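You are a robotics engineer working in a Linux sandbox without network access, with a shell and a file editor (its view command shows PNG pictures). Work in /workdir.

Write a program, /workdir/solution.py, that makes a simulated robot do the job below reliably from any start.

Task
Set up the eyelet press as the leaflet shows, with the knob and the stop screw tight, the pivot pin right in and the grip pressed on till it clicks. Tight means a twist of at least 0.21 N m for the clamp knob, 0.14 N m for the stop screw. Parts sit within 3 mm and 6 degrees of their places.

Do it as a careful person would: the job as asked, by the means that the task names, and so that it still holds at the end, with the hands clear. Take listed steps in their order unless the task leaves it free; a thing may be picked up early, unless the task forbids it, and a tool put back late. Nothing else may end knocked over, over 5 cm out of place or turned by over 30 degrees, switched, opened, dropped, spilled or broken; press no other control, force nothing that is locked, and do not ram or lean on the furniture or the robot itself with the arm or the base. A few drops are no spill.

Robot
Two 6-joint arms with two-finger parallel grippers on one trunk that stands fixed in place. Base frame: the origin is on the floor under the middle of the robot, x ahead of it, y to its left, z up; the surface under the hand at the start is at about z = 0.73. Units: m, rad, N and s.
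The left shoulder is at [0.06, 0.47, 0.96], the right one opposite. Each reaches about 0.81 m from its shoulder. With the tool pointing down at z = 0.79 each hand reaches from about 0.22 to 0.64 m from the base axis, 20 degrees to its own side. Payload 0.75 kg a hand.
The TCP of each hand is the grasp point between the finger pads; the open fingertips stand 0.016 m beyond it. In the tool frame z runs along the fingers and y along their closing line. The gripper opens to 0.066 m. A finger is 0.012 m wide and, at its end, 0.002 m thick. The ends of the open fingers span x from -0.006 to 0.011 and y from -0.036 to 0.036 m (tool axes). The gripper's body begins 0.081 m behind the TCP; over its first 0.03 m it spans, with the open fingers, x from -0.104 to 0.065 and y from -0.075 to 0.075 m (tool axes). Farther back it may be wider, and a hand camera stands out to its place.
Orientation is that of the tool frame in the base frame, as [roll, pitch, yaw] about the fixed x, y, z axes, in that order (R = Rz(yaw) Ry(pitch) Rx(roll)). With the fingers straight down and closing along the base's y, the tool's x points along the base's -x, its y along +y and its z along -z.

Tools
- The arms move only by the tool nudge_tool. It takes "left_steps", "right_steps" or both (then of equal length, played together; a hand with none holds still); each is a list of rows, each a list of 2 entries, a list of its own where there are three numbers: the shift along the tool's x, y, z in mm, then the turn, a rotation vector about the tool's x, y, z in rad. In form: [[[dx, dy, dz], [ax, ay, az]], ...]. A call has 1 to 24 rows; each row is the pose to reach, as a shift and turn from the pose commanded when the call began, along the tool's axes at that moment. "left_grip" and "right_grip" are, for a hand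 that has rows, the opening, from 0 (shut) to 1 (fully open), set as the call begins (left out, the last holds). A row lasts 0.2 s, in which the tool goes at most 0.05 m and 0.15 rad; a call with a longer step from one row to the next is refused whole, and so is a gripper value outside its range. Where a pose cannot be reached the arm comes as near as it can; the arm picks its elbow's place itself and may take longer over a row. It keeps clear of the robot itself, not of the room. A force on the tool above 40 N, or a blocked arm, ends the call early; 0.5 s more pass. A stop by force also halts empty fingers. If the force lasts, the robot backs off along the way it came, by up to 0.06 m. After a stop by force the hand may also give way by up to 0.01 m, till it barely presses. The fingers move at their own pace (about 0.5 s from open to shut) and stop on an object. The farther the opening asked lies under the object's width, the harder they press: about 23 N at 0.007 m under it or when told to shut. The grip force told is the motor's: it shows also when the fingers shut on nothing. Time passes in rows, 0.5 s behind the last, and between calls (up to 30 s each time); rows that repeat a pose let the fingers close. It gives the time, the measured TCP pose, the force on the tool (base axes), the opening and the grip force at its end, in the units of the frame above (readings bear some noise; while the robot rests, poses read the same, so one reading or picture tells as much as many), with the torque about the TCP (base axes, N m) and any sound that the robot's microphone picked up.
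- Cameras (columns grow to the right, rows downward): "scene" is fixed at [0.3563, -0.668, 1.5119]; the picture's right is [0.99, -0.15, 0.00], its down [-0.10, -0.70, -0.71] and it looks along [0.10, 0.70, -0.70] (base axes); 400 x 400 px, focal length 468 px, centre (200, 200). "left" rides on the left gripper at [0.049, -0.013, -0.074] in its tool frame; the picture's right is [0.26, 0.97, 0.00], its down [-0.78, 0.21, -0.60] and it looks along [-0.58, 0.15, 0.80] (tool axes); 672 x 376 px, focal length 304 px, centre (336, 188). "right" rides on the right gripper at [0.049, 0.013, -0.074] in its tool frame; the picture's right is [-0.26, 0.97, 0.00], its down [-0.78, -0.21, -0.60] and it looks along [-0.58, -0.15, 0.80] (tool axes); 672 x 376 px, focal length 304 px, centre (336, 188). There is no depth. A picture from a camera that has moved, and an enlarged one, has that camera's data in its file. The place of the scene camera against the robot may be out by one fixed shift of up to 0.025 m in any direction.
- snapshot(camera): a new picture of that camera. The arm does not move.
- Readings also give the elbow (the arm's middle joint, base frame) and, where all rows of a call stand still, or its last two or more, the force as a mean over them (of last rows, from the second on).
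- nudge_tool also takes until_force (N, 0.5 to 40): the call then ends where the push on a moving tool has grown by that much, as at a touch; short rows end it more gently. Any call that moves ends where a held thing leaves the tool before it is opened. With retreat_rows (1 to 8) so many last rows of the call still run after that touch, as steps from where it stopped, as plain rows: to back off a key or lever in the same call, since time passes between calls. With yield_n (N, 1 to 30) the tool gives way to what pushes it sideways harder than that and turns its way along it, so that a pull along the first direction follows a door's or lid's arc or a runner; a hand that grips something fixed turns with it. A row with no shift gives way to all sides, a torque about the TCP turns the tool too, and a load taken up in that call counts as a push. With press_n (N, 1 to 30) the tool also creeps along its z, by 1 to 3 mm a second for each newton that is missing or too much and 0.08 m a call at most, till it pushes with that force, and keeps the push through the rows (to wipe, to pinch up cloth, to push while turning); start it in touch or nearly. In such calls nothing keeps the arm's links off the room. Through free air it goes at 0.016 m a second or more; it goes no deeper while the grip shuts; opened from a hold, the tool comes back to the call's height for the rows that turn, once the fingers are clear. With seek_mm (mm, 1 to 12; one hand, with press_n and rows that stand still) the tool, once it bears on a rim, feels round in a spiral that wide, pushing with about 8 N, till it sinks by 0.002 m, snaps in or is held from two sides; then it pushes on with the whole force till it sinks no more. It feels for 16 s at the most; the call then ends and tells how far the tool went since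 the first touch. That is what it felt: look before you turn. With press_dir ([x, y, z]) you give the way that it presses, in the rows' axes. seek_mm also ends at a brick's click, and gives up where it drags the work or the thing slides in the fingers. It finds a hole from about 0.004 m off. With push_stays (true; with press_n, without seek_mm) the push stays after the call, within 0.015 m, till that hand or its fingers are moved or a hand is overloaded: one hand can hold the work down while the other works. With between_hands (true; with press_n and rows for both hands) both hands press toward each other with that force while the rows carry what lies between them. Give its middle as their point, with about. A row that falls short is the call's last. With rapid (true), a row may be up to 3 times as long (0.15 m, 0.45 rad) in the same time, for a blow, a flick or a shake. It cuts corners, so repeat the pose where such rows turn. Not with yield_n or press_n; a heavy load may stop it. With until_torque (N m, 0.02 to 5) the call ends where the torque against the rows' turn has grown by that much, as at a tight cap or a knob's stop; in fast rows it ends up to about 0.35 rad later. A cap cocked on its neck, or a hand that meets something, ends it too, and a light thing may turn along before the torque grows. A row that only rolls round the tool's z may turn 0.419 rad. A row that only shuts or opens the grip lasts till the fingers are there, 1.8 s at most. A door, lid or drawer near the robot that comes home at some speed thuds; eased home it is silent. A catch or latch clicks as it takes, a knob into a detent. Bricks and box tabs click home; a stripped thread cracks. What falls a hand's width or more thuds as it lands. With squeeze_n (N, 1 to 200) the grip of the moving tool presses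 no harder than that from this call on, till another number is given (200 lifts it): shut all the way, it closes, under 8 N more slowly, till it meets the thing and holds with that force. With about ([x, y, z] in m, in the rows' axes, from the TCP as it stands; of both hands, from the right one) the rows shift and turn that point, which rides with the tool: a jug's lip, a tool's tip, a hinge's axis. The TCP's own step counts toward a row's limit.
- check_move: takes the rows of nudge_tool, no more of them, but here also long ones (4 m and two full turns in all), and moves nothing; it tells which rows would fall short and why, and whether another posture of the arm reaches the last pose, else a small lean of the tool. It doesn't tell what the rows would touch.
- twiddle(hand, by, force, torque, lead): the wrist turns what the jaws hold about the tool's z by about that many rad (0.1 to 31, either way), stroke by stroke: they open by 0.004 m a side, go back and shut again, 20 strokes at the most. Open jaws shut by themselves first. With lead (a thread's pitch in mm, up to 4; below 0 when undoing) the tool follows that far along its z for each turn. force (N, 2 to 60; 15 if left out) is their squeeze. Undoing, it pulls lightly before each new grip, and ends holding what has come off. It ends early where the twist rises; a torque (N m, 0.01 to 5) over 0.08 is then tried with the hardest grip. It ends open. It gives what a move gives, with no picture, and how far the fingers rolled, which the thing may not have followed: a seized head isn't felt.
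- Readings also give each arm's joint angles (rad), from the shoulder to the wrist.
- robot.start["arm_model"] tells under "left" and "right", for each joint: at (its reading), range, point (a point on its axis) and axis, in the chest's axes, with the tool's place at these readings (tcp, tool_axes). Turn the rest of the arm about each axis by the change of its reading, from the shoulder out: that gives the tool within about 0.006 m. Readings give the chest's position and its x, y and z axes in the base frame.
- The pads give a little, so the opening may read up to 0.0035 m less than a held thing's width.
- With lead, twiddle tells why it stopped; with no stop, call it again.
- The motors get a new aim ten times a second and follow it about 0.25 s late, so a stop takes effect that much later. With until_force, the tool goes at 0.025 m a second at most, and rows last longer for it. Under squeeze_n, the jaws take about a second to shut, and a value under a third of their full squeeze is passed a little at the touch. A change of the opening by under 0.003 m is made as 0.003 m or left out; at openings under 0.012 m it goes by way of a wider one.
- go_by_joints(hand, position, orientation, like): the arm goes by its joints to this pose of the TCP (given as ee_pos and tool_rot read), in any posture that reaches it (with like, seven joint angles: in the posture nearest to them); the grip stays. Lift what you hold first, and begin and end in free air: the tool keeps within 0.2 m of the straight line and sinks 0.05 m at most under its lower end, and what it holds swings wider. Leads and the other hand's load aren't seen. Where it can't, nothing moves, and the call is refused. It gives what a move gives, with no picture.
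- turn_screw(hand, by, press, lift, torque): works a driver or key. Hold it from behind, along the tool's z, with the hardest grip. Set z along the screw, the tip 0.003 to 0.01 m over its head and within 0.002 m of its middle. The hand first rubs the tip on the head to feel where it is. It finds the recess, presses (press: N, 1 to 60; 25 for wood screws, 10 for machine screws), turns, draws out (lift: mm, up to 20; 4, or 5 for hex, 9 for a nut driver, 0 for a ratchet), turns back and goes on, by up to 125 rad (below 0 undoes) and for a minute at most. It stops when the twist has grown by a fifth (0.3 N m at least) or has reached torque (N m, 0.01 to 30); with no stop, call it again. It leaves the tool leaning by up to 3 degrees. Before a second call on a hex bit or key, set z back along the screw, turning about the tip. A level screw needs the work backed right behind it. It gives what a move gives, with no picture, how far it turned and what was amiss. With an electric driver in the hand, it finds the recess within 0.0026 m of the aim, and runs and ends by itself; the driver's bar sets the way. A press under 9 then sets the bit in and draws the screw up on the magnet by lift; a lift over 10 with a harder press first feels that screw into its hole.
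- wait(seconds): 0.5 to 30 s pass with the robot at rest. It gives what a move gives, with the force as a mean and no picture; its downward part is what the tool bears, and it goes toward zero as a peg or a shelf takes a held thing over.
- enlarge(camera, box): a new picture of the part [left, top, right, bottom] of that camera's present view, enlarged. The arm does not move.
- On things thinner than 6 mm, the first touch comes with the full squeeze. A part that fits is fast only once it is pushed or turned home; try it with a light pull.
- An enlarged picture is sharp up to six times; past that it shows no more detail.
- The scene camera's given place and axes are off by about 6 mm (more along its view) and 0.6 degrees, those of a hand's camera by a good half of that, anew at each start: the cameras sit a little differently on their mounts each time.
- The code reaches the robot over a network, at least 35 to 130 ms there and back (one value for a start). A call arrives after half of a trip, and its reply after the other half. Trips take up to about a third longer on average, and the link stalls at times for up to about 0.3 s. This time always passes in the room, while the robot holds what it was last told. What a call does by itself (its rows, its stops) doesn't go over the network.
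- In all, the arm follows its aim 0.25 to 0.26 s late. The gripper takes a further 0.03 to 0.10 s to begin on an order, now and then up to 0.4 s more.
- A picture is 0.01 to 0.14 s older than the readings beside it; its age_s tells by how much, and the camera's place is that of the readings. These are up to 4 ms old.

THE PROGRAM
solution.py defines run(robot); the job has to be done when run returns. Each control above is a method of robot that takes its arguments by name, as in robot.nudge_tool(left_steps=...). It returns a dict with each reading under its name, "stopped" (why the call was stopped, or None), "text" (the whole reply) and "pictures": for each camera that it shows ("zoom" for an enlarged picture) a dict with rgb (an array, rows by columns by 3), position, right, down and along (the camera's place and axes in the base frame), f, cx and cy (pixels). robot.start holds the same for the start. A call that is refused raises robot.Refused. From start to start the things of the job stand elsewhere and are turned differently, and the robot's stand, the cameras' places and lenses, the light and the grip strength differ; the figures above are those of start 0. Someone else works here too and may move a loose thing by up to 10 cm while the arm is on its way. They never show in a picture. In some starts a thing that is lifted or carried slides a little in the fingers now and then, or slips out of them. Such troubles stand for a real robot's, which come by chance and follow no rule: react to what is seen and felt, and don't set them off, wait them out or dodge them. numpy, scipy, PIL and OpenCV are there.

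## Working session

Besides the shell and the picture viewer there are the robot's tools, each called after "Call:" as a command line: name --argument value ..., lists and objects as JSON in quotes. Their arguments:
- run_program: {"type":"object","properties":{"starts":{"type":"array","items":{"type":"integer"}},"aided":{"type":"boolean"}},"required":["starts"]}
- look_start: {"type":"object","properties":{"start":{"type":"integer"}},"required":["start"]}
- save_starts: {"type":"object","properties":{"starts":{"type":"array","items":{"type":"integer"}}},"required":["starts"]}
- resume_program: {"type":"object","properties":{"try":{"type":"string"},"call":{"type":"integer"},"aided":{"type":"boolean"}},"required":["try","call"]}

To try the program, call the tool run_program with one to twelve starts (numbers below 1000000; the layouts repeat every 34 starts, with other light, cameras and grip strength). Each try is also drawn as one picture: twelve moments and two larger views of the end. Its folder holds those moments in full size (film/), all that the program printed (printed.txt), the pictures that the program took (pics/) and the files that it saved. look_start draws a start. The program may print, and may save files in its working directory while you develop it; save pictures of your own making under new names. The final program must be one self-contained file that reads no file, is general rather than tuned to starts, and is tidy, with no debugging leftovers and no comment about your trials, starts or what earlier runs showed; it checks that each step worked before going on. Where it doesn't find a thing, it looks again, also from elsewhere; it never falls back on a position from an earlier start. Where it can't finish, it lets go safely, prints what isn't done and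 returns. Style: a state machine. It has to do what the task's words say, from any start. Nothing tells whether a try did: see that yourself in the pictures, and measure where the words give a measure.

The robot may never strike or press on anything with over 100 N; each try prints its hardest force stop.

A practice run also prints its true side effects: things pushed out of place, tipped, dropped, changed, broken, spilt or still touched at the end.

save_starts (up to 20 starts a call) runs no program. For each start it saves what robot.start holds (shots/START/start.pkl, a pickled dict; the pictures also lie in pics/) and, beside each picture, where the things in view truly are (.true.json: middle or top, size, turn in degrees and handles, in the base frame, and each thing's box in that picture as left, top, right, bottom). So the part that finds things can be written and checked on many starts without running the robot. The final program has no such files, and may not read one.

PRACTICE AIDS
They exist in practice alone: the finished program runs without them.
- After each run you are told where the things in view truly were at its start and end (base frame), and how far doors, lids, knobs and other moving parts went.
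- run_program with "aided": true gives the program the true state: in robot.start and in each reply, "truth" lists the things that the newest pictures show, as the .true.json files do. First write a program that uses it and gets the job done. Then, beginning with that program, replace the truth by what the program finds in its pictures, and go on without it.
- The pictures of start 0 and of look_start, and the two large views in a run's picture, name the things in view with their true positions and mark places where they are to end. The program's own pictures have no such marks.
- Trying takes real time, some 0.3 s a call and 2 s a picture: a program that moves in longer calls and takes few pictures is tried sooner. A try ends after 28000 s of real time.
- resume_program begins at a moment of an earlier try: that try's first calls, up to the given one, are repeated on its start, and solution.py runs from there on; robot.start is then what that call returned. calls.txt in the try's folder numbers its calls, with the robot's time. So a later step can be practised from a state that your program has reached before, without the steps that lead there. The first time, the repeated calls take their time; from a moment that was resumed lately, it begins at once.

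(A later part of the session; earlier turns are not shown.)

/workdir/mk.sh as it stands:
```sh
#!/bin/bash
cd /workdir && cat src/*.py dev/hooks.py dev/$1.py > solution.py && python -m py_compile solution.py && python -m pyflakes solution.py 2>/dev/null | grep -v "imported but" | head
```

Call:
run_program --starts '[20,21,22,23,24,25,26,27,28,29,30,31]'

```text
start 20: the program ran to its end; ended at 2005 s after 739 calls; force stops 0; side effects: none; picture: runs/064_start20/film.png
truly, at the start (base frame, m): die shoe middle [0.306, 0.359, 0.735], turned 156.0 degrees; eyelet die middle [0.526, 0.155, 0.742], turned 34.0 degrees; return spring middle [0.335, 0.127, 0.743], turned 71.0 degrees; press ram middle [0.519, 0.389, 0.797], turned -89.0 degrees; press lever middle [0.437, -0.142, 0.762], turned 145.0 degrees; pivot pin middle [0.364, -0.086, 0.755], turned -90.0 degrees; clamp knob middle [0.58, 0.192, 0.744], turned -167.0 degrees; stop screw middle [0.442, 0.232, 0.741], turned -171.0 degrees; lever grip middle [0.367, -0.191, 0.759], turned -90.0 degrees; lever rest middle [0.397, -0.146, 0.742], turned -90.0 degrees; tooling rack middle [0.457, 0.359, 0.752], turned -89.0 degrees; eyelet press leaflet middle [0.719, 0.021, 0.863], turned -105.0 degrees
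truly, at the end (base frame, m): die shoe middle [0.399, 0.072, 0.749], turned -99.0 degrees; eyelet die middle [0.432, 0.067, 0.756], turned 146.0 degrees; return spring middle [0.432, 0.067, 0.863], turned -179.0 degrees; press ram middle [0.432, 0.067, 0.831], turned -169.0 degrees; press lever middle [0.426, 0.028, 0.894], turned 82.0 degrees; pivot pin middle [0.428, 0.112, 0.894], turned -98.0 degrees; clamp knob middle [0.372, 0.075, 0.755], turned -159.0 degrees; stop screw middle [0.427, 0.029, 0.858], turned -164.0 degrees; lever grip middle [0.415, -0.06, 0.893], turned 129.0 degrees; board cover middle [0.31, -0.502, 0.743], turned -8.0 degrees
The press is set up.

start 21: the program ran to its end; ended at 1326 s after 439 calls; force stops 0; side effects: none; picture: runs/064_start21/film.png
truly, at the start (base frame, m): die shoe middle [0.364, 0.291, 0.735], turned -172.0 degrees; eyelet die middle [0.644, 0.073, 0.742], turned 134.0 degrees; return spring middle [0.449, -0.032, 0.757], turned 59.0 degrees; press ram middle [0.599, 0.202, 0.797], turned -91.0 degrees; press lever middle [0.516, -0.239, 0.762], turned 164.0 degrees; pivot pin middle [0.429, -0.211, 0.755], turned -71.0 degrees; clamp knob middle [0.562, 0.341, 0.744], turned 69.0 degrees; stop screw middle [0.572, 0.092, 0.738], turned -120.0 degrees; lever grip middle [0.466, -0.309, 0.759], turned -71.0 degrees; tooling rack middle [0.536, 0.175, 0.752], turned -91.0 degrees; lever rest middle [0.48, -0.256, 0.742], turned -71.0 degrees; rewind button middle [0.421, 0.513, 0.747], turned -84.0 degrees; brake ring middle [0.479, 0.519, 0.751], turned -84.0 degrees
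truly, at the end (base frame, m): die shoe middle [0.495, -0.027, 0.749], turned -85.0 degrees; eyelet die middle [0.528, -0.024, 0.756], turned -158.0 degrees; return spring middle [0.381, -0.118, 0.743], turned 115.0 degrees; press ram middle [0.599, 0.202, 0.797], turned -91.0 degrees; press lever middle [0.516, -0.239, 0.762], turned 164.0 degrees; pivot pin middle [0.429, -0.211, 0.755], turned -71.0 degrees; clamp knob middle [0.469, -0.03, 0.755], turned 153.0 degrees; stop screw middle [0.648, 0.07, 0.738], turned -92.0 degrees; lever grip middle [0.466, -0.309, 0.759], turned -71.0 degrees; small parts board middle [0.449, 0.541, 0.741], turned -84.0 degrees; brake ring middle [0.479, 0.519, 0.751], turned -84.0 degrees; lower tape shell middle [0.361, 0.807, 0.74], turned -104.0 degrees; board cover middle [0.54, -0.606, 0.743], turned 6.0 degrees
Trouble while fitting the shoe: the shoe lies otherwise than was thought
Trouble while fitting the shoe: the shoe lies otherwise than was thought
Trouble while fitting the screw: there is no way to handle the screw
Trouble while fitting the screw: there is no way to handle the screw
Trouble while fitting the screw: there is no way to handle the screw
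Trouble while fitting the screw: there is no way to handle the screw
Trouble while fitting the screw: there is no way to handle the screw
Trouble while fitting the screw: there is no way to handle the screw
Trouble while fitting the screw: there is no way to handle the screw
Trouble while fitting the screw: there is no way to handle the screw
Trouble while fitting the screw: there is no way to handle the screw
Trouble while fitting the screw: there is no way to handle the screw
Trouble while fitting the screw: there is no way to handle the screw
Trouble while fitting the screw: there is no way to handle the screw
Trouble while fitting the screw: there is no way to handle the screw
Trouble while fitting the screw: there is no way to handle the screw
Trouble while fitting the screw: there is no way to handle the screw
Trouble while fitting the screw: there is no way to handle the screw
Trouble while fitting the screw: there is no way to handle the screw
Trouble while fitting the screw: there is no way to handle the screw
Trouble while fitting the screw: there is no way to handle the screw
Trouble while fitting the screw: there is no way to handle the screw
Trouble while fitting the screw: there is no way to handle the screw
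Not fitted, or not confirmed: screw, spring, ram, lever, pin, grip

start 22: the program ran to its end; ended at 251 s after 94 calls; force stops 0; side effects: none; picture: runs/064_start22/film.png
truly, at the start (base frame, m): die shoe middle [0.227, 0.089, 0.735], turned -101.0 degrees; eyelet die middle [0.228, 0.09, 0.752], turned 94.0 degrees; return spring middle [0.276, 0.256, 0.755], turned -16.0 degrees; press ram middle [0.38, 0.23, 0.797], turned -91.0 degrees; press lever middle [0.326, -0.269, 0.762], turned 124.0 degrees; pivot pin middle [0.277, -0.191, 0.755], turned -111.0 degrees; clamp knob middle [0.474, 0.208, 0.744], turned 37.0 degrees; stop screw middle [0.325, 0.107, 0.741], turned 143.0 degrees; lever grip middle [0.243, -0.29, 0.759], turned -111.0 degrees; eyelet press leaflet middle [0.529, -0.103, 0.863], turned -89.0 degrees; lever rest middle [0.287, -0.259, 0.742], turned -111.0 degrees; tooling rack middle [0.317, 0.204, 0.752], turned -91.0 degrees; brake ring middle [0.37, 0.471, 0.751], turned -90.0 degrees; rewind button middle [0.312, 0.471, 0.747], turned -90.0 degrees
truly, at the end (base frame, m): die shoe middle [0.227, 0.089, 0.735], turned -101.0 degrees; eyelet die middle [0.446, 0.246, 0.742], turned 119.0 degrees; return spring middle [0.276, 0.256, 0.755], turned -16.0 degrees; press ram middle [0.38, 0.23, 0.797], turned -91.0 degrees; press lever middle [0.326, -0.269, 0.762], turned 124.0 degrees; pivot pin middle [0.277, -0.191, 0.755], turned -111.0 degrees; clamp knob middle [0.474, 0.208, 0.744], turned 37.0 degrees; stop screw middle [0.325, 0.107, 0.741], turned 143.0 degrees; lever grip middle [0.243, -0.29, 0.759], turned -111.0 degrees; brake ring middle [0.37, 0.471, 0.751], turned -90.0 degrees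; small parts board middle [0.343, 0.496, 0.741], turned -90.0 degrees; board cover middle [0.318, -0.654, 0.743], turned 0.0 degrees; sewing tape leaflet middle [0.597, 0.665, 0.863], turned -90.0 degrees
Trouble while fitting the shoe: there is no way to handle the shoe
Trouble while fitting the shoe: there is no way to handle the shoe
Trouble while fitting the shoe: there is no way to handle the shoe
Trouble while fitting the shoe: there is no way to handle the shoe
Trouble while fitting the shoe: there is no way to handle the shoe
Trouble while fitting the shoe: there is no way to handle the shoe
Trouble while fitting the shoe: there is no way to handle the shoe
Trouble while fitting the shoe: there is no way to handle the shoe
Trouble while fitting the shoe: there is no way to handle the shoe
Trouble while fitting the shoe: there is no way to handle the shoe
Trouble while fitting the shoe: there is no way to handle the shoe
Trouble while fitting the shoe: there is no way to handle the shoe
Trouble while fitting the shoe: there is no way to handle the shoe
Trouble while fitting the shoe: there is no way to handle the shoe
Trouble while fitting the shoe: there is no way to handle the shoe
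Trouble while fitting the shoe: there is no way to handle the shoe
Trouble while fitting the shoe: there is no way to handle the shoe
Trouble while fitting the shoe: there is no way to handle the shoe
Trouble while fitting the shoe: there is no way to handle the shoe
Trouble while fitting the shoe: there is no way to handle the shoe
Trouble while fitting the shoe: there is no way to handle the shoe
Trouble while fitting the shoe: there is no way to handle the shoe
Not fitted, or not confirmed: shoe, die, knob, screw, spring, ram, lever, pin, grip

start 23: the program ran to its end; ended at 2522 s after 973 calls; force stops 9, the hardest at 40 N; side effects: none; picture: runs/064_start23/film.png
truly, at the start (base frame, m): die shoe middle [0.523, 0.155, 0.735], turned 173.0 degrees; return spring middle [0.275, 0.124, 0.743], turned 5.0 degrees; press ram middle [0.375, 0.523, 0.797], turned -56.0 degrees; press lever middle [0.37, -0.057, 0.762], turned 154.0 degrees; pivot pin middle [0.289, -0.013, 0.755], turned -81.0 degrees; clamp knob middle [0.368, 0.352, 0.744], turned 15.0 degrees; stop screw middle [0.326, 0.462, 0.754], turned -86.0 degrees; lever grip middle [0.309, -0.116, 0.759], turned -81.0 degrees; lever rest middle [0.331, -0.067, 0.742], turned -81.0 degrees
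truly, at the end (base frame, m): die shoe middle [0.396, 0.157, 0.749], turned -76.0 degrees; eyelet die middle [0.428, 0.165, 0.756], turned -142.0 degrees; return spring middle [0.428, 0.165, 0.863], turned -33.0 degrees; press ram middle [0.428, 0.165, 0.831], turned -149.0 degrees; press lever middle [0.439, 0.127, 0.894], turned 101.0 degrees; pivot pin middle [0.408, 0.205, 0.894], turned -75.0 degrees; clamp knob middle [0.37, 0.15, 0.755], turned -173.0 degrees; stop screw middle [0.438, 0.128, 0.858], turned -127.0 degrees; lever grip middle [0.461, 0.041, 0.893], turned 17.0 degrees; brake ring middle [0.293, 0.693, 0.751], turned -75.0 degrees; small parts board middle [0.26, 0.71, 0.741], turned -75.0 degrees; tooling rack middle [0.34, 0.466, 0.752], turned -56.0 degrees
Trouble while fitting the lever: the right arm cannot follow a line
Trouble while fitting the lever: the right arm cannot follow a line
Trouble while fitting the lever: the right arm was stopped: the force on the tool passed its limit at 40 N (the r
Trouble while fitting the lever: the right arm was stopped: the force on the tool passed its limit at 40 N (the r
Trouble while fitting the lever: the right arm was stopped: the force on the tool passed its limit at 40 N (the r
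Trouble while fitting the lever: the right arm was stopped: the force on the tool passed its limit at 40 N (the r
Trouble while fitting the lever: the right arm was stopped: the force on the tool passed its limit at 40 N (the r
Trouble while fitting the lever: the right arm was stopped: the force on the tool passed its limit at 40 N (the r
Trouble while fitting the lever: the right arm was stopped: the force on the tool passed its limit at 40 N (the r
Trouble while fitting the lever: the right arm was stopped: the force on the tool passed its limit at 40 N (the r
Trouble while fitting the grip: the grip lies otherwise than was thought
The press is set up.

start 24: the program ran to its end; ended at 2296 s after 850 calls; force stops 0; side effects: none; picture: runs/064_start24/film.png
truly, at the start (base frame, m): die shoe middle [0.39, 0.061, 0.735], turned -77.0 degrees; eyelet die middle [0.275, -0.027, 0.742], turned -166.0 degrees; return spring middle [0.291, 0.275, 0.743], turned 147.0 degrees; press ram middle [0.402, 0.191, 0.797], turned -74.0 degrees; press lever middle [0.412, -0.285, 0.762], turned 119.0 degrees; pivot pin middle [0.371, -0.203, 0.755], turned -116.0 degrees; clamp knob middle [0.431, 0.242, 0.744], turned -167.0 degrees; stop screw middle [0.427, 0.122, 0.753], turned 118.0 degrees; lever grip middle [0.328, -0.298, 0.759], turned -117.0 degrees; tooling rack middle [0.35, 0.148, 0.752], turned -74.0 degrees; brake ring middle [0.34, 0.457, 0.751], turned -77.0 degrees; rewind button middle [0.283, 0.444, 0.747], turned -77.0 degrees; lever rest middle [0.374, -0.271, 0.742], turned -116.0 degrees; small parts board middle [0.307, 0.475, 0.741], turned -77.0 degrees; spring drum middle [0.328, 0.508, 0.746], turned -77.0 degrees
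truly, at the end (base frame, m): die shoe middle [0.423, -0.083, 0.749], turned -78.0 degrees; eyelet die middle [0.456, -0.076, 0.756], turned 98.0 degrees; return spring middle [0.456, -0.075, 0.863], turned -180.0 degrees; press ram middle [0.456, -0.076, 0.831], turned -21.0 degrees; press lever middle [0.464, -0.114, 0.894], turned 100.0 degrees; pivot pin middle [0.436, -0.035, 0.894], turned -78.0 degrees; clamp knob middle [0.397, -0.089, 0.755], turned 126.0 degrees; stop screw middle [0.464, -0.113, 0.858], turned 114.0 degrees; lever grip middle [0.483, -0.201, 0.893], turned 14.0 degrees; rewind button middle [0.283, 0.444, 0.747], turned -77.0 degrees; small parts board middle [0.307, 0.475, 0.741], turned -77.0 degrees; sewing tape leaflet middle [0.517, 0.696, 0.863], turned -77.0 degrees
Trouble while fitting the shoe: the shoe lies otherwise than was thought
Trouble while fitting the screw: there is no way to handle the screw
Trouble while fitting the screw: the left arm was stopped: the held thing left the tool
The press is set up.

start 25: the program ran to its end; ended at 2085 s after 785 calls; force stops 1, the hardest at 40 N; side effects: none; picture: runs/064_start25/film.png
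truly, at the start (base frame, m): die shoe middle [0.563, 0.265, 0.735], turned 26.0 degrees; eyelet die middle [0.282, 0.173, 0.754], turned -144.0 degrees; return spring middle [0.382, 0.08, 0.743], turned -17.0 degrees; press ram middle [0.413, 0.208, 0.797], turned -100.0 degrees; press lever middle [0.369, -0.209, 0.762], turned 175.0 degrees; pivot pin middle [0.277, -0.198, 0.755], turned -60.0 degrees; clamp knob middle [0.568, 0.097, 0.744], turned 173.0 degrees; stop screw middle [0.32, 0.277, 0.738], turned -23.0 degrees; lever grip middle [0.333, -0.287, 0.759], turned -60.0 degrees; tooling rack middle [0.347, 0.192, 0.752], turned -100.0 degrees; lever rest middle [0.337, -0.233, 0.742], turned -60.0 degrees
truly, at the end (base frame, m): die shoe middle [0.428, -0.099, 0.749], turned -92.0 degrees; eyelet die middle [0.461, -0.1, 0.756], turned 116.0 degrees; press ram middle [0.461, -0.1, 0.831], turned -82.0 degrees; press lever middle [0.459, -0.14, 0.894], turned 80.0 degrees; pivot pin middle [0.453, -0.056, 0.894], turned -94.0 degrees; clamp knob middle [0.401, -0.098, 0.755], turned 90.0 degrees; stop screw middle [0.46, -0.138, 0.858], turned -56.0 degrees; lever grip middle [0.455, -0.228, 0.893], turned 0.0 degrees; board cover middle [0.393, -0.678, 0.743], turned -2.0 degrees; small parts board middle [0.459, 0.47, 0.741], turned -92.0 degrees; lower tape shell middle [0.408, 0.746, 0.74], turned -112.0 degrees; brake ring middle [0.486, 0.444, 0.751], turned -92.0 degrees
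Trouble while fitting the shoe: the shoe is not where it was
The press is set up.

start 26: the program ran to its end; ended at 1993 s after 706 calls; force stops 1, the hardest at 40 N; side effects: none; picture: runs/064_start26/film.png
truly, at the start (base frame, m): die shoe middle [0.545, 0.1, 0.735], turned -157.0 degrees; eyelet die middle [0.234, 0.204, 0.742], turned -139.0 degrees; return spring middle [0.254, 0.393, 0.74], turned -174.0 degrees; press ram middle [0.31, 0.353, 0.797], turned -75.0 degrees; press lever middle [0.544, -0.156, 0.762], turned 124.0 degrees; pivot pin middle [0.495, -0.077, 0.755], turned -111.0 degrees; clamp knob middle [0.5, 0.341, 0.744], turned -1.0 degrees; stop screw middle [0.415, 0.206, 0.741], turned 122.0 degrees; lever grip middle [0.46, -0.176, 0.759], turned -112.0 degrees; lever rest middle [0.505, -0.145, 0.742], turned -111.0 degrees; tooling rack middle [0.257, 0.31, 0.752], turned -75.0 degrees
truly, at the end (base frame, m): die shoe middle [0.395, 0.038, 0.749], turned -83.0 degrees; eyelet die middle [0.428, 0.041, 0.756], turned 57.0 degrees; return spring middle [0.427, 0.042, 0.863], turned 105.0 degrees; press ram middle [0.428, 0.042, 0.831], turned -127.0 degrees; press lever middle [0.432, 0.003, 0.894], turned 102.0 degrees; pivot pin middle [0.413, 0.084, 0.894], turned -83.0 degrees; clamp knob middle [0.368, 0.034, 0.755], turned -176.0 degrees; stop screw middle [0.432, 0.004, 0.858], turned -152.0 degrees; lever grip middle [0.443, -0.085, 0.893], turned 9.0 degrees; brake ring middle [0.362, 0.583, 0.751], turned -83.0 degrees; small parts board middle [0.331, 0.604, 0.741], turned -83.0 degrees; spring drum middle [0.356, 0.636, 0.746], turned -83.0 degrees; board cover middle [0.455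, -0.539, 0.743], turned 7.0 degrees; tooling rack middle [0.257, 0.31, 0.752], turned -75.0 degrees; lower tape shell middle [0.236, 0.868, 0.74], turned -103.0 degrees
The press is set up.

start 27: the program ran to its end; ended at 2420 s after 844 calls; force stops 0; side effects: none; picture: runs/064_start27/film.png
truly, at the start (base frame, m): die shoe middle [0.313, 0.141, 0.735], turned -173.0 degrees; eyelet die middle [0.332, 0.352, 0.742], turned -74.0 degrees; return spring middle [0.408, 0.093, 0.743], turned 113.0 degrees; press ram middle [0.472, 0.482, 0.797], turned -86.0 degrees; press lever middle [0.493, -0.062, 0.762], turned 149.0 degrees; pivot pin middle [0.415, -0.011, 0.755], turned -86.0 degrees; clamp knob middle [0.458, 0.338, 0.744], turned 116.0 degrees; stop screw middle [0.4, 0.399, 0.753], turned -16.0 degrees; lever grip middle [0.426, -0.116, 0.759], turned -86.0 degrees; lever rest middle [0.453, -0.069, 0.742], turned -86.0 degrees; tooling rack middle [0.412, 0.449, 0.752], turned -86.0 degrees
truly, at the end (base frame, m): die shoe middle [0.442, 0.146, 0.749], turned -78.0 degrees; eyelet die middle [0.475, 0.152, 0.756], turned -141.0 degrees; return spring middle [0.474, 0.152, 0.863], turned 140.0 degrees; press ram middle [0.474, 0.152, 0.831], turned -172.0 degrees; press lever middle [0.483, 0.114, 0.894], turned -82.0 degrees; pivot pin middle [0.456, 0.193, 0.894], turned -78.0 degrees; clamp knob middle [0.416, 0.14, 0.755], turned -164.0 degrees; stop screw middle [0.483, 0.115, 0.858], turned -135.0 degrees; lever grip middle [0.502, 0.027, 0.893], turned 14.0 degrees; tooling rack middle [0.412, 0.449, 0.752], turned -86.0 degrees
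Trouble while fitting the lever: the fingers missed the lever
Trouble while fitting the lever: the lever is not where it was
Trouble while fitting the lever: there is no way to handle the lever
The press is set up.

start 28: the program ran to its end; ended at 2315 s after 844 calls; force stops 0; side effects: none; picture: runs/064_start28/film.png
truly, at the start (base frame, m): die shoe middle [0.257, 0.059, 0.735], turned -76.0 degrees; eyelet die middle [0.356, 0.376, 0.74], turned -1.0 degrees; return spring middle [0.334, -0.03, 0.743], turned 122.0 degrees; press ram middle [0.32, 0.334, 0.797], turned -39.0 degrees; press lever middle [0.588, -0.117, 0.762], turned 146.0 degrees; pivot pin middle [0.514, -0.062, 0.755], turned -90.0 degrees; clamp knob middle [0.471, 0.209, 0.744], turned 103.0 degrees; stop screw middle [0.351, 0.133, 0.741], turned 64.0 degrees; lever grip middle [0.519, -0.167, 0.759], turned -90.0 degrees; lever rest middle [0.548, -0.122, 0.742], turned -89.0 degrees; tooling rack middle [0.303, 0.268, 0.752], turned -39.0 degrees
truly, at the end (base frame, m): die shoe middle [0.447, 0.029, 0.749], turned -54.0 degrees; eyelet die middle [0.474, 0.048, 0.756], turned 41.0 degrees; return spring middle [0.474, 0.048, 0.863], turned 130.0 degrees; press ram middle [0.473, 0.048, 0.831], turned -111.0 degrees; press lever middle [0.497, 0.016, 0.894], turned -52.0 degrees; pivot pin middle [0.44, 0.078, 0.894], turned -54.0 degrees; clamp knob middle [0.425, 0.013, 0.755], turned 144.0 degrees; stop screw middle [0.496, 0.017, 0.858], turned -100.0 degrees; lever grip middle [0.548, -0.056, 0.893], turned 36.0 degrees; sewing tape leaflet middle [0.225, 0.782, 0.863], turned -54.0 degrees; small parts board middle [0.119, 0.495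, 0.741], turned -54.0 degrees; tooling rack middle [0.302, 0.27, 0.752], turned -39.0 degrees
The press is set up.

start 29: the program ran to its end; ended at 1929 s after 696 calls; force stops 0; side effects: none; picture: runs/064_start29/film.png
truly, at the start (base frame, m): die shoe middle [0.478, 0.227, 0.735], turned 6.0 degrees; eyelet die middle [0.464, 0.394, 0.742], turned 61.0 degrees; return spring middle [0.288, 0.208, 0.743], turned 118.0 degrees; press ram middle [0.367, 0.434, 0.797], turned -88.0 degrees; press lever middle [0.424, -0.119, 0.762], turned 118.0 degrees; pivot pin middle [0.384, -0.037, 0.755], turned -117.0 degrees; clamp knob middle [0.432, 0.465, 0.744], turned 77.0 degrees; stop screw middle [0.277, 0.41, 0.753], turned -74.0 degrees; lever grip middle [0.34, -0.132, 0.759], turned -117.0 degrees; lever rest middle [0.387, -0.105, 0.742], turned -117.0 degrees
truly, at the end (base frame, m): die shoe middle [0.366, 0.101, 0.749], turned -86.0 degrees; eyelet die middle [0.399, 0.103, 0.756], turned -15.0 degrees; return spring middle [0.398, 0.104, 0.863], turned 18.0 degrees; press ram middle [0.399, 0.103, 0.831], turned -151.0 degrees; press lever middle [0.402, 0.064, 0.894], turned 92.0 degrees; pivot pin middle [0.385, 0.146, 0.894], turned -85.0 degrees; clamp knob middle [0.339, 0.098, 0.755], turned -142.0 degrees; stop screw middle [0.402, 0.065, 0.858], turned -139.0 degrees; lever grip middle [0.41, -0.024, 0.893], turned 7.0 degrees; brake ring middle [0.354, 0.647, 0.751], turned -85.0 degrees; small parts board middle [0.324, 0.669, 0.741], turned -85.0 degrees; tooling rack middle [0.305, 0.404, 0.752], turned -88.0 degrees; board cover middle [0.404, -0.478, 0.743], turned 5.0 degrees
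The press is set up.

start 30: the program ran to its end; ended at 3408 s after 1293 calls; force stops 0; side effects: none; picture: runs/064_start30/film.png
truly, at the start (base frame, m): die shoe middle [0.269, 0.265, 0.735], turned 0.0 degrees; eyelet die middle [0.268, 0.061, 0.742], turned 29.0 degrees; return spring middle [0.414, 0.286, 0.743], turned -111.0 degrees; press ram middle [0.508, 0.384, 0.797], turned -88.0 degrees; press lever middle [0.475, -0.168, 0.762], turned 168.0 degrees; pivot pin middle [0.386, -0.146, 0.755], turned -67.0 degrees; clamp knob middle [0.47, 0.214, 0.744], turned -91.0 degrees; stop screw middle [0.447, 0.354, 0.75], turned 122.0 degrees; lever grip middle [0.43, -0.241, 0.759], turned -67.0 degrees; tooling rack middle [0.447, 0.354, 0.752], turned -88.0 degrees; lever rest middle [0.44, -0.188, 0.742], turned -67.0 degrees; brake ring middle [0.496, 0.575, 0.751], turned -97.0 degrees; rewind button middle [0.438, 0.582, 0.747], turned -97.0 degrees; eyelet press leaflet middle [0.73, -0.005, 0.863], turned -100.0 degrees
truly, at the end (base frame, m): die shoe middle [0.396, 0.038, 0.749], turned -97.0 degrees; eyelet die middle [0.429, 0.034, 0.756], turned 160.0 degrees; return spring middle [0.601, -0.034, 0.74], turned 170.0 degrees; press ram middle [0.43, 0.034, 0.823], turned 8.0 degrees; press lever middle [0.475, -0.168, 0.762], turned 168.0 degrees; pivot pin middle [0.386, -0.146, 0.755], turned -67.0 degrees; clamp knob middle [0.37, 0.041, 0.755], turned -178.0 degrees; stop screw middle [0.425, -0.004, 0.858], turned 87.0 degrees; lever grip middle [0.43, -0.241, 0.759], turned -67.0 degrees; board cover middle [0.318, -0.537, 0.743], turned -7.0 degrees; rewind button middle [0.438, 0.582, 0.747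], turned -97.0 degrees; small parts board middle [0.471, 0.604, 0.741], turned -97.0 degrees; tooling rack middle [0.447, 0.355, 0.752], turned -88.0 degrees
Trouble while fitting the ram: the ram has shifted in the fingers
Trouble while fitting the ram: the ram is not where it was
Trouble while fitting the ram: there is no way to handle the ram
Trouble while fitting the ram: there is no way to handle the ram
Trouble while fitting the ram: there is no way to handle the ram
Trouble while fitting the ram: there is no way to handle the ram
Trouble while fitting the ram: there is no way to handle the ram
Trouble while fitting the ram: the ram does not go in
Trouble while fitting the ram: the ram does not go in
Trouble while fitting the ram: the ram is not in its seat
Trouble while fitting the ram: the ram is not where it was
Trouble while fitting the ram: the ram is not in its seat
Trouble while fitting the ram: the ram was not found
Trouble while fitting the ram: the ram is not in its seat
Trouble while fitting the ram: the ram was not found
Trouble while fitting the ram: the ram is not in its seat
Trouble while fitting the ram: the ram was not found
Not fitted, or not confirmed: ram, lever, pin, grip

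start 31: the program ran to its end; ended at 306 s after 96 calls; force stops 0; side effects: none; picture: runs/064_start31/film.png
truly, at the start (base frame, m): die shoe middle [0.233, -0.072, 0.735], turned 180.0 degrees; eyelet die middle [0.241, 0.384, 0.754], turned -149.0 degrees; return spring middle [0.47, 0.26, 0.743], turned -109.0 degrees; press ram middle [0.361, 0.349, 0.797], turned -107.0 degrees; press lever middle [0.496, -0.168, 0.762], turned 167.0 degrees; pivot pin middle [0.407, -0.144, 0.755], turned -68.0 degrees; clamp knob middle [0.412, 0.192, 0.744], turned 3.0 degrees; stop screw middle [0.339, 0.181, 0.741], turned -52.0 degrees; lever grip middle [0.449, -0.24, 0.759], turned -68.0 degrees; tooling rack middle [0.294, 0.341, 0.752], turned -107.0 degrees; eyelet press leaflet middle [0.647, 0.158, 0.863], turned -83.0 degrees; lever rest middle [0.46, -0.187, 0.742], turned -68.0 degrees
truly, at the end (base frame, m): die shoe middle [0.28, -0.067, 0.735], turned -179.0 degrees; eyelet die middle [0.241, 0.384, 0.754], turned -149.0 degrees; return spring middle [0.47, 0.26, 0.743], turned -109.0 degrees; press ram middle [0.361, 0.349, 0.797], turned -107.0 degrees; press lever middle [0.496, -0.168, 0.762], turned 167.0 degrees; pivot pin middle [0.407, -0.144, 0.755], turned -68.0 degrees; clamp knob middle [0.412, 0.192, 0.744], turned 3.0 degrees; stop screw middle [0.339, 0.181, 0.741], turned -52.0 degrees; lever grip middle [0.449, -0.24, 0.759], turned -68.0 degrees; rewind button middle [0.263, 0.561, 0.747], turned -84.0 degrees; brake ring middle [0.321, 0.567, 0.751], turned -84.0 degrees; spring drum middle [0.315, 0.619, 0.746], turned -84.0 degrees; small parts board middle [0.29, 0.589, 0.741], turned -84.0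 degrees; board cover middle [0.388, -0.557, 0.743], turned 6.0 degrees; tooling rack middle [0.294, 0.341, 0.752], turned -107.0 degrees; sewing tape leaflet middle [0.525, 0.784, 0.863], turned -84.0 degrees
Trouble while fitting the shoe: there is no way to handle the shoe
Trouble while fitting the shoe: there is no way to handle the shoe
Trouble while fitting the shoe: there is no way to handle the shoe
Trouble while fitting the shoe: there is no way to handle the shoe
Trouble while fitting the shoe: there is no way to handle the shoe
Trouble while fitting the shoe: there is no way to handle the shoe
Trouble while fitting the shoe: there is no way to handle the shoe
Trouble while fitting the shoe: there is no way to handle the shoe
Trouble while fitting the shoe: there is no way to handle the shoe
Trouble while fitting the shoe: there is no way to handle the shoe
Trouble while fitting the shoe: there is no way to handle the shoe
Trouble while fitting the shoe: there is no way to handle the shoe
Trouble while fitting the shoe: there is no way to handle the shoe
Trouble while fitting the shoe: there is no way to handle the shoe
Trouble while fitting the shoe: there is no way to handle the shoe
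Trouble while fitting the shoe: there is no way to handle the shoe
Trouble while fitting the shoe: there is no way to handle the shoe
Trouble while fitting the shoe: there is no way to handle the shoe
Trouble while fitting the shoe: there is no way to handle the shoe
Trouble while fitting the shoe: there is no way to handle the shoe
Trouble while fitting the shoe: there is no way to handle the shoe
Not fitted, or not confirmed: shoe, die, knob, screw, spring, ram, lever, pin, grip
```

```bash
cd /workdir; ./mk.sh t10
```

```text
(no output)
```

Call:
run_program --starts '[21,22,23,24,27,30,31]' --aided true

```text
start 21: the program ran to its end; ended at 1254 s after 417 calls; force stops 0; side effects: none; picture: runs/065_start21/film.png
truly, at the start (base frame, m): die shoe middle [0.364, 0.291, 0.735], turned -172.0 degrees; eyelet die middle [0.644, 0.073, 0.742], turned 134.0 degrees; return spring middle [0.449, -0.032, 0.757], turned 59.0 degrees; press ram middle [0.599, 0.202, 0.797], turned -91.0 degrees; press lever middle [0.516, -0.239, 0.762], turned 164.0 degrees; pivot pin middle [0.429, -0.211, 0.755], turned -71.0 degrees; clamp knob middle [0.562, 0.341, 0.744], turned 69.0 degrees; stop screw middle [0.572, 0.092, 0.738], turned -120.0 degrees; lever grip middle [0.466, -0.309, 0.759], turned -71.0 degrees; tooling rack middle [0.536, 0.175, 0.752], turned -91.0 degrees; lever rest middle [0.48, -0.256, 0.742], turned -71.0 degrees; rewind button middle [0.421, 0.513, 0.747], turned -84.0 degrees; brake ring middle [0.479, 0.519, 0.751], turned -84.0 degrees
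truly, at the end (base frame, m): die shoe middle [0.496, -0.027, 0.749], turned -85.0 degrees; eyelet die middle [0.529, -0.024, 0.756], turned 165.0 degrees; return spring middle [0.369, 0.043, 0.743], turned 135.0 degrees; press ram middle [0.598, 0.202, 0.797], turned -91.0 degrees; press lever middle [0.516, -0.239, 0.762], turned 164.0 degrees; pivot pin middle [0.429, -0.211, 0.755], turned -71.0 degrees; clamp knob middle [0.469, -0.03, 0.755], turned 153.0 degrees; stop screw middle [0.642, 0.084, 0.738], turned -74.0 degrees; lever grip middle [0.466, -0.309, 0.759], turned -71.0 degrees; small parts board middle [0.449, 0.541, 0.741], turned -84.0 degrees; brake ring middle [0.479, 0.519, 0.751], turned -84.0 degrees; lower tape shell middle [0.361, 0.807, 0.74], turned -104.0 degrees; board cover middle [0.54, -0.606, 0.743], turned 6.0 degrees
Trouble while fitting the screw: there is no way to handle the screw
Trouble while fitting the screw: there is no way to handle the screw
Trouble while fitting the screw: there is no way to handle the screw
Trouble while fitting the screw: there is no way to handle the screw
Trouble while fitting the screw: there is no way to handle the screw
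Trouble while fitting the screw: there is no way to handle the screw
Trouble while fitting the screw: there is no way to handle the screw
Trouble while fitting the screw: there is no way to handle the screw
Trouble while fitting the screw: there is no way to handle the screw
Trouble while fitting the screw: there is no way to handle the screw
Trouble while fitting the screw: there is no way to handle the screw
Trouble while fitting the screw: there is no way to handle the screw
Trouble while fitting the screw: there is no way to handle the screw
Trouble while fitting the screw: there is no way to handle the screw
Trouble while fitting the screw: there is no way to handle the screw
Trouble while fitting the screw: there is no way to handle the screw
Trouble while fitting the screw: there is no way to handle the screw
Trouble while fitting the screw: there is no way to handle the screw
Trouble while fitting the screw: there is no way to handle the screw
Trouble while fitting the screw: there is no way to handle the screw
Trouble while fitting the screw: there is no way to handle the screw
Not fitted, or not confirmed: screw, spring, ram, lever, pin, grip

start 22: the program ran to its end; ended at 253 s after 95 calls; force stops 0; side effects: none; picture: runs/065_start22/film.png
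truly, at the start (base frame, m): die shoe middle [0.227, 0.089, 0.735], turned -101.0 degrees; eyelet die middle [0.228, 0.09, 0.752], turned 94.0 degrees; return spring middle [0.276, 0.256, 0.755], turned -16.0 degrees; press ram middle [0.38, 0.23, 0.797], turned -91.0 degrees; press lever middle [0.326, -0.269, 0.762], turned 124.0 degrees; pivot pin middle [0.277, -0.191, 0.755], turned -111.0 degrees; clamp knob middle [0.474, 0.208, 0.744], turned 37.0 degrees; stop screw middle [0.325, 0.107, 0.741], turned 143.0 degrees; lever grip middle [0.243, -0.29, 0.759], turned -111.0 degrees; eyelet press leaflet middle [0.529, -0.103, 0.863], turned -89.0 degrees; lever rest middle [0.287, -0.259, 0.742], turned -111.0 degrees; tooling rack middle [0.317, 0.204, 0.752], turned -91.0 degrees; brake ring middle [0.37, 0.471, 0.751], turned -90.0 degrees; rewind button middle [0.312, 0.471, 0.747], turned -90.0 degrees
truly, at the end (base frame, m): die shoe middle [0.227, 0.089, 0.735], turned -101.0 degrees; eyelet die middle [0.444, 0.246, 0.742], turned 115.0 degrees; return spring middle [0.276, 0.256, 0.755], turned -16.0 degrees; press ram middle [0.38, 0.23, 0.797], turned -91.0 degrees; press lever middle [0.326, -0.269, 0.762], turned 124.0 degrees; pivot pin middle [0.277, -0.191, 0.755], turned -111.0 degrees; clamp knob middle [0.474, 0.208, 0.744], turned 37.0 degrees; stop screw middle [0.325, 0.107, 0.741], turned 143.0 degrees; lever grip middle [0.243, -0.29, 0.759], turned -111.0 degrees; small parts board middle [0.343, 0.496, 0.741], turned -90.0 degrees; brake ring middle [0.37, 0.471, 0.751], turned -90.0 degrees; board cover middle [0.318, -0.654, 0.743], turned 0.0 degrees; sewing tape leaflet middle [0.597, 0.665, 0.863], turned -90.0 degrees
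Trouble while fitting the shoe: there is no way to handle the shoe
Trouble while fitting the shoe: there is no way to handle the shoe
Trouble while fitting the shoe: there is no way to handle the shoe
Trouble while fitting the shoe: there is no way to handle the shoe
Trouble while fitting the shoe: there is no way to handle the shoe
Trouble while fitting the shoe: there is no way to handle the shoe
Trouble while fitting the shoe: there is no way to handle the shoe
Trouble while fitting the shoe: there is no way to handle the shoe
Trouble while fitting the shoe: there is no way to handle the shoe
Trouble while fitting the shoe: there is no way to handle the shoe
Trouble while fitting the shoe: there is no way to handle the shoe
Trouble while fitting the shoe: there is no way to handle the shoe
Trouble while fitting the shoe: there is no way to handle the shoe
Trouble while fitting the shoe: there is no way to handle the shoe
Trouble while fitting the shoe: there is no way to handle the shoe
Trouble while fitting the shoe: there is no way to handle the shoe
Trouble while fitting the shoe: there is no way to handle the shoe
Trouble while fitting the shoe: there is no way to handle the shoe
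Trouble while fitting the shoe: there is no way to handle the shoe
Trouble while fitting the shoe: there is no way to handle the shoe
Trouble while fitting the shoe: there is no way to handle the shoe
Trouble while fitting the shoe: there is no way to handle the shoe
Not fitted, or not confirmed: shoe, die, knob, screw, spring, ram, lever, pin, grip

start 23: the program ran to its end; ended at 2207 s after 799 calls; force stops 17, the hardest at 40 N; side effects: none; picture: runs/065_start23/film.png
truly, at the start (base frame, m): die shoe middle [0.523, 0.155, 0.735], turned 173.0 degrees; return spring middle [0.275, 0.124, 0.743], turned 5.0 degrees; press ram middle [0.375, 0.523, 0.797], turned -56.0 degrees; press lever middle [0.37, -0.057, 0.762], turned 154.0 degrees; pivot pin middle [0.289, -0.013, 0.755], turned -81.0 degrees; clamp knob middle [0.368, 0.352, 0.744], turned 15.0 degrees; stop screw middle [0.326, 0.462, 0.754], turned -86.0 degrees; lever grip middle [0.309, -0.116, 0.759], turned -81.0 degrees; lever rest middle [0.331, -0.067, 0.742], turned -81.0 degrees
truly, at the end (base frame, m): die shoe middle [0.397, 0.157, 0.749], turned -76.0 degrees; eyelet die middle [0.429, 0.165, 0.756], turned -152.0 degrees; return spring middle [0.428, 0.165, 0.863], turned -33.0 degrees; press ram middle [0.428, 0.165, 0.831], turned -145.0 degrees; press lever middle [0.357, -0.06, 0.762], turned -167.0 degrees; pivot pin middle [0.407, 0.205, 0.894], turned -76.0 degrees; clamp knob middle [0.37, 0.15, 0.755], turned -169.0 degrees; stop screw middle [0.438, 0.128, 0.858], turned -123.0 degrees; lever grip middle [0.309, -0.115, 0.759], turned -72.0 degrees; brake ring middle [0.293, 0.693, 0.751], turned -75.0 degrees; small parts board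 middle [0.26, 0.71, 0.741], turned -75.0 degrees; tooling rack middle [0.339, 0.466, 0.752], turned -56.0 degrees
Trouble while fitting the die: the left arm was stopped: the force on the tool passed its limit at 40 N (the re
Trouble while fitting the pin: the pin has missed the lever's eye
Trouble while fitting the lever: the right arm was stopped: the force on the tool passed its limit at 40 N (the r
Trouble while fitting the lever: the right arm was stopped: the force on the tool passed its limit at 40 N (the r
Trouble while fitting the lever: the right arm was stopped: the force on the tool passed its limit at 40 N (the r
Trouble while fitting the lever: the right arm was stopped: the force on the tool passed its limit at 40 N (the r
Trouble while fitting the lever: the right arm was stopped: the force on the tool passed its limit at 40 N (the r
Trouble while fitting the lever: the right arm was stopped: the force on the tool passed its limit at 40 N (the r
Trouble while fitting the lever: the right arm was stopped: the force on the tool passed its limit at 40 N (the r
Trouble while fitting the lever: the right arm was stopped: the force on the tool passed its limit at 40 N (the r
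Trouble while fitting the lever: the right arm was stopped: the force on the tool passed its limit at 40 N (the r
Trouble while fitting the lever: the right arm was stopped: the force on the tool passed its limit at 40 N (the r
Trouble while fitting the lever: the right arm was stopped: the force on the tool passed its limit at 40 N (the r
Trouble while fitting the lever: the right arm was stopped: the force on the tool passed its limit at 40 N (the r
Trouble while fitting the lever: the right arm was stopped: the force on the tool passed its limit at 40 N (the r
Trouble while fitting the lever: the right arm was stopped: the force on the tool passed its limit at 40 N (the r
Trouble while fitting the lever: the right arm was stopped: the force on the tool passed its limit at 40 N (the r
The right hand was held up on its way clear: the right arm was stopped: the force on the tool passed its limit at 40 N (the readings are from after the stop)
Not fitted, or not confirmed: lever, pin, grip

start 24: the program ran to its end; ended at 2268 s after 835 calls; force stops 0; side effects: none; picture: runs/065_start24/film.png
truly, at the start (base frame, m): die shoe middle [0.39, 0.061, 0.735], turned -77.0 degrees; eyelet die middle [0.275, -0.027, 0.742], turned -166.0 degrees; return spring middle [0.291, 0.275, 0.743], turned 147.0 degrees; press ram middle [0.402, 0.191, 0.797], turned -74.0 degrees; press lever middle [0.412, -0.285, 0.762], turned 119.0 degrees; pivot pin middle [0.371, -0.203, 0.755], turned -116.0 degrees; clamp knob middle [0.431, 0.242, 0.744], turned -167.0 degrees; stop screw middle [0.427, 0.122, 0.753], turned 118.0 degrees; lever grip middle [0.328, -0.298, 0.759], turned -117.0 degrees; tooling rack middle [0.35, 0.148, 0.752], turned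 -74.0 degrees; brake ring middle [0.34, 0.457, 0.751], turned -77.0 degrees; rewind button middle [0.283, 0.444, 0.747], turned -77.0 degrees; lever rest middle [0.374, -0.271, 0.742], turned -116.0 degrees; small parts board middle [0.307, 0.475, 0.741], turned -77.0 degrees; spring drum middle [0.328, 0.508, 0.746], turned -77.0 degrees
truly, at the end (base frame, m): die shoe middle [0.423, -0.083, 0.749], turned -78.0 degrees; eyelet die middle [0.456, -0.075, 0.756], turned 79.0 degrees; return spring middle [0.456, -0.075, 0.863], turned -20.0 degrees; press ram middle [0.456, -0.076, 0.831], turned -14.0 degrees; press lever middle [0.464, -0.114, 0.894], turned 108.0 degrees; pivot pin middle [0.437, -0.035, 0.894], turned -78.0 degrees; clamp knob middle [0.397, -0.089, 0.755], turned 119.0 degrees; stop screw middle [0.464, -0.113, 0.858], turned -167.0 degrees; lever grip middle [0.482, -0.201, 0.892], turned 14.0 degrees; rewind button middle [0.283, 0.444, 0.747], turned -77.0 degrees; small parts board middle [0.307, 0.475, 0.741], turned -77.0 degrees; sewing tape leaflet middle [0.517, 0.696, 0.863], turned -77.0 degrees
Trouble while fitting the screw: there is no way to handle the screw
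Trouble while fitting the screw: the screw has slipped out
Trouble while fitting the spring: the spring is not where it was
The press is set up.

start 27: the program ran to its end; ended at 2202 s after 760 calls; force stops 0; side effects: none; picture: runs/065_start27/film.png
truly, at the start (base frame, m): die shoe middle [0.313, 0.141, 0.735], turned -173.0 degrees; eyelet die middle [0.332, 0.352, 0.742], turned -74.0 degrees; return spring middle [0.408, 0.093, 0.743], turned 113.0 degrees; press ram middle [0.472, 0.482, 0.797], turned -86.0 degrees; press lever middle [0.493, -0.062, 0.762], turned 149.0 degrees; pivot pin middle [0.415, -0.011, 0.755], turned -86.0 degrees; clamp knob middle [0.458, 0.338, 0.744], turned 116.0 degrees; stop screw middle [0.4, 0.399, 0.753], turned -16.0 degrees; lever grip middle [0.426, -0.116, 0.759], turned -86.0 degrees; lever rest middle [0.453, -0.069, 0.742], turned -86.0 degrees; tooling rack middle [0.412, 0.449, 0.752], turned -86.0 degrees
truly, at the end (base frame, m): die shoe middle [0.442, 0.146, 0.749], turned -78.0 degrees; eyelet die middle [0.474, 0.152, 0.756], turned 180.0 degrees; return spring middle [0.475, 0.152, 0.863], turned 143.0 degrees; press ram middle [0.475, 0.152, 0.831], turned -153.0 degrees; press lever middle [0.483, 0.114, 0.894], turned 101.0 degrees; pivot pin middle [0.456, 0.193, 0.894], turned -78.0 degrees; clamp knob middle [0.416, 0.14, 0.755], turned 178.0 degrees; stop screw middle [0.483, 0.115, 0.858], turned -138.0 degrees; lever grip middle [0.501, 0.027, 0.892], turned 13.0 degrees; tooling rack middle [0.412, 0.449, 0.752], turned -86.0 degrees
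Trouble while fitting the shoe: the shoe lies otherwise than was thought
Trouble while fitting the die: the die has slipped out
Trouble while fitting the ram: the ram has slipped out
The press is set up.

start 30: the program ran to its end; ended at 1914 s after 714 calls; force stops 0; side effects: none; picture: runs/065_start30/film.png
truly, at the start (base frame, m): die shoe middle [0.269, 0.265, 0.735], turned 0.0 degrees; eyelet die middle [0.268, 0.061, 0.742], turned 29.0 degrees; return spring middle [0.414, 0.286, 0.743], turned -111.0 degrees; press ram middle [0.508, 0.384, 0.797], turned -88.0 degrees; press lever middle [0.475, -0.168, 0.762], turned 168.0 degrees; pivot pin middle [0.386, -0.146, 0.755], turned -67.0 degrees; clamp knob middle [0.47, 0.214, 0.744], turned -91.0 degrees; stop screw middle [0.447, 0.354, 0.75], turned 122.0 degrees; lever grip middle [0.43, -0.241, 0.759], turned -67.0 degrees; tooling rack middle [0.447, 0.354, 0.752], turned -88.0 degrees; lever rest middle [0.44, -0.188, 0.742], turned -67.0 degrees; brake ring middle [0.496, 0.575, 0.751], turned -97.0 degrees; rewind button middle [0.438, 0.582, 0.747], turned -97.0 degrees; eyelet press leaflet middle [0.73, -0.005, 0.863], turned -100.0 degrees
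truly, at the end (base frame, m): die shoe middle [0.396, 0.038, 0.749], turned -97.0 degrees; eyelet die middle [0.429, 0.034, 0.756], turned 153.0 degrees; return spring middle [0.429, 0.034, 0.863], turned -118.0 degrees; press ram middle [0.43, 0.034, 0.831], turned -169.0 degrees; press lever middle [0.425, -0.005, 0.894], turned 76.0 degrees; pivot pin middle [0.426, 0.079, 0.894], turned -98.0 degrees; clamp knob middle [0.37, 0.041, 0.755], turned -173.0 degrees; stop screw middle [0.425, -0.004, 0.858], turned 86.0 degrees; lever grip middle [0.414, -0.093, 0.893], turned -5.0 degrees; board cover middle [0.318, -0.537, 0.743], turned -7.0 degrees; tooling rack middle [0.447, 0.355, 0.752], turned -88.0 degrees
The press is set up.

start 31: the program ran to its end; ended at 305 s after 97 calls; force stops 0; side effects: none; picture: runs/065_start31/film.png
truly, at the start (base frame, m): die shoe middle [0.233, -0.072, 0.735], turned 180.0 degrees; eyelet die middle [0.241, 0.384, 0.754], turned -149.0 degrees; return spring middle [0.47, 0.26, 0.743], turned -109.0 degrees; press ram middle [0.361, 0.349, 0.797], turned -107.0 degrees; press lever middle [0.496, -0.168, 0.762], turned 167.0 degrees; pivot pin middle [0.407, -0.144, 0.755], turned -68.0 degrees; clamp knob middle [0.412, 0.192, 0.744], turned 3.0 degrees; stop screw middle [0.339, 0.181, 0.741], turned -52.0 degrees; lever grip middle [0.449, -0.24, 0.759], turned -68.0 degrees; tooling rack middle [0.294, 0.341, 0.752], turned -107.0 degrees; eyelet press leaflet middle [0.647, 0.158, 0.863], turned -83.0 degrees; lever rest middle [0.46, -0.187, 0.742], turned -68.0 degrees
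truly, at the end (base frame, m): die shoe middle [0.281, -0.068, 0.735], turned -180.0 degrees; eyelet die middle [0.241, 0.384, 0.754], turned -149.0 degrees; return spring middle [0.47, 0.26, 0.743], turned -109.0 degrees; press ram middle [0.361, 0.349, 0.797], turned -107.0 degrees; press lever middle [0.496, -0.168, 0.762], turned 167.0 degrees; pivot pin middle [0.407, -0.144, 0.755], turned -68.0 degrees; clamp knob middle [0.412, 0.192, 0.744], turned 3.0 degrees; stop screw middle [0.339, 0.181, 0.741], turned -52.0 degrees; lever grip middle [0.449, -0.24, 0.759], turned -68.0 degrees; rewind button middle [0.263, 0.561, 0.747], turned -84.0 degrees; brake ring middle [0.321, 0.567, 0.751], turned -84.0 degrees; spring drum middle [0.315, 0.619, 0.746], turned -84.0 degrees; small parts board middle [0.29, 0.589, 0.741], turned -84.0 degrees; board cover middle [0.388, -0.557, 0.743], turned 6.0 degrees; tooling rack middle [0.294, 0.341, 0.752], turned -107.0 degrees; sewing tape leaflet middle [0.525, 0.784, 0.863], turned -84.0 degrees
Trouble while fitting the shoe: there is no way to handle the shoe
Trouble while fitting the shoe: there is no way to handle the shoe
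Trouble while fitting the shoe: there is no way to handle the shoe
Trouble while fitting the shoe: there is no way to handle the shoe
Trouble while fitting the shoe: there is no way to handle the shoe
Trouble while fitting the shoe: there is no way to handle the shoe
Trouble while fitting the shoe: there is no way to handle the shoe
Trouble while fitting the shoe: there is no way to handle the shoe
Trouble while fitting the shoe: there is no way to handle the shoe
Trouble while fitting the shoe: there is no way to handle the shoe
Trouble while fitting the shoe: there is no way to handle the shoe
Trouble while fitting the shoe: there is no way to handle the shoe
Trouble while fitting the shoe: there is no way to handle the shoe
Trouble while fitting the shoe: there is no way to handle the shoe
Trouble while fitting the shoe: there is no way to handle the shoe
Trouble while fitting the shoe: there is no way to handle the shoe
Trouble while fitting the shoe: there is no way to handle the shoe
Trouble while fitting the shoe: there is no way to handle the shoe
Trouble while fitting the shoe: there is no way to handle the shoe
Trouble while fitting the shoe: there is no way to handle the shoe
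Trouble while fitting the shoe: there is no way to handle the shoe
Not fitted, or not confirmed: shoe, die, knob, screw, spring, ram, lever, pin, grip
```

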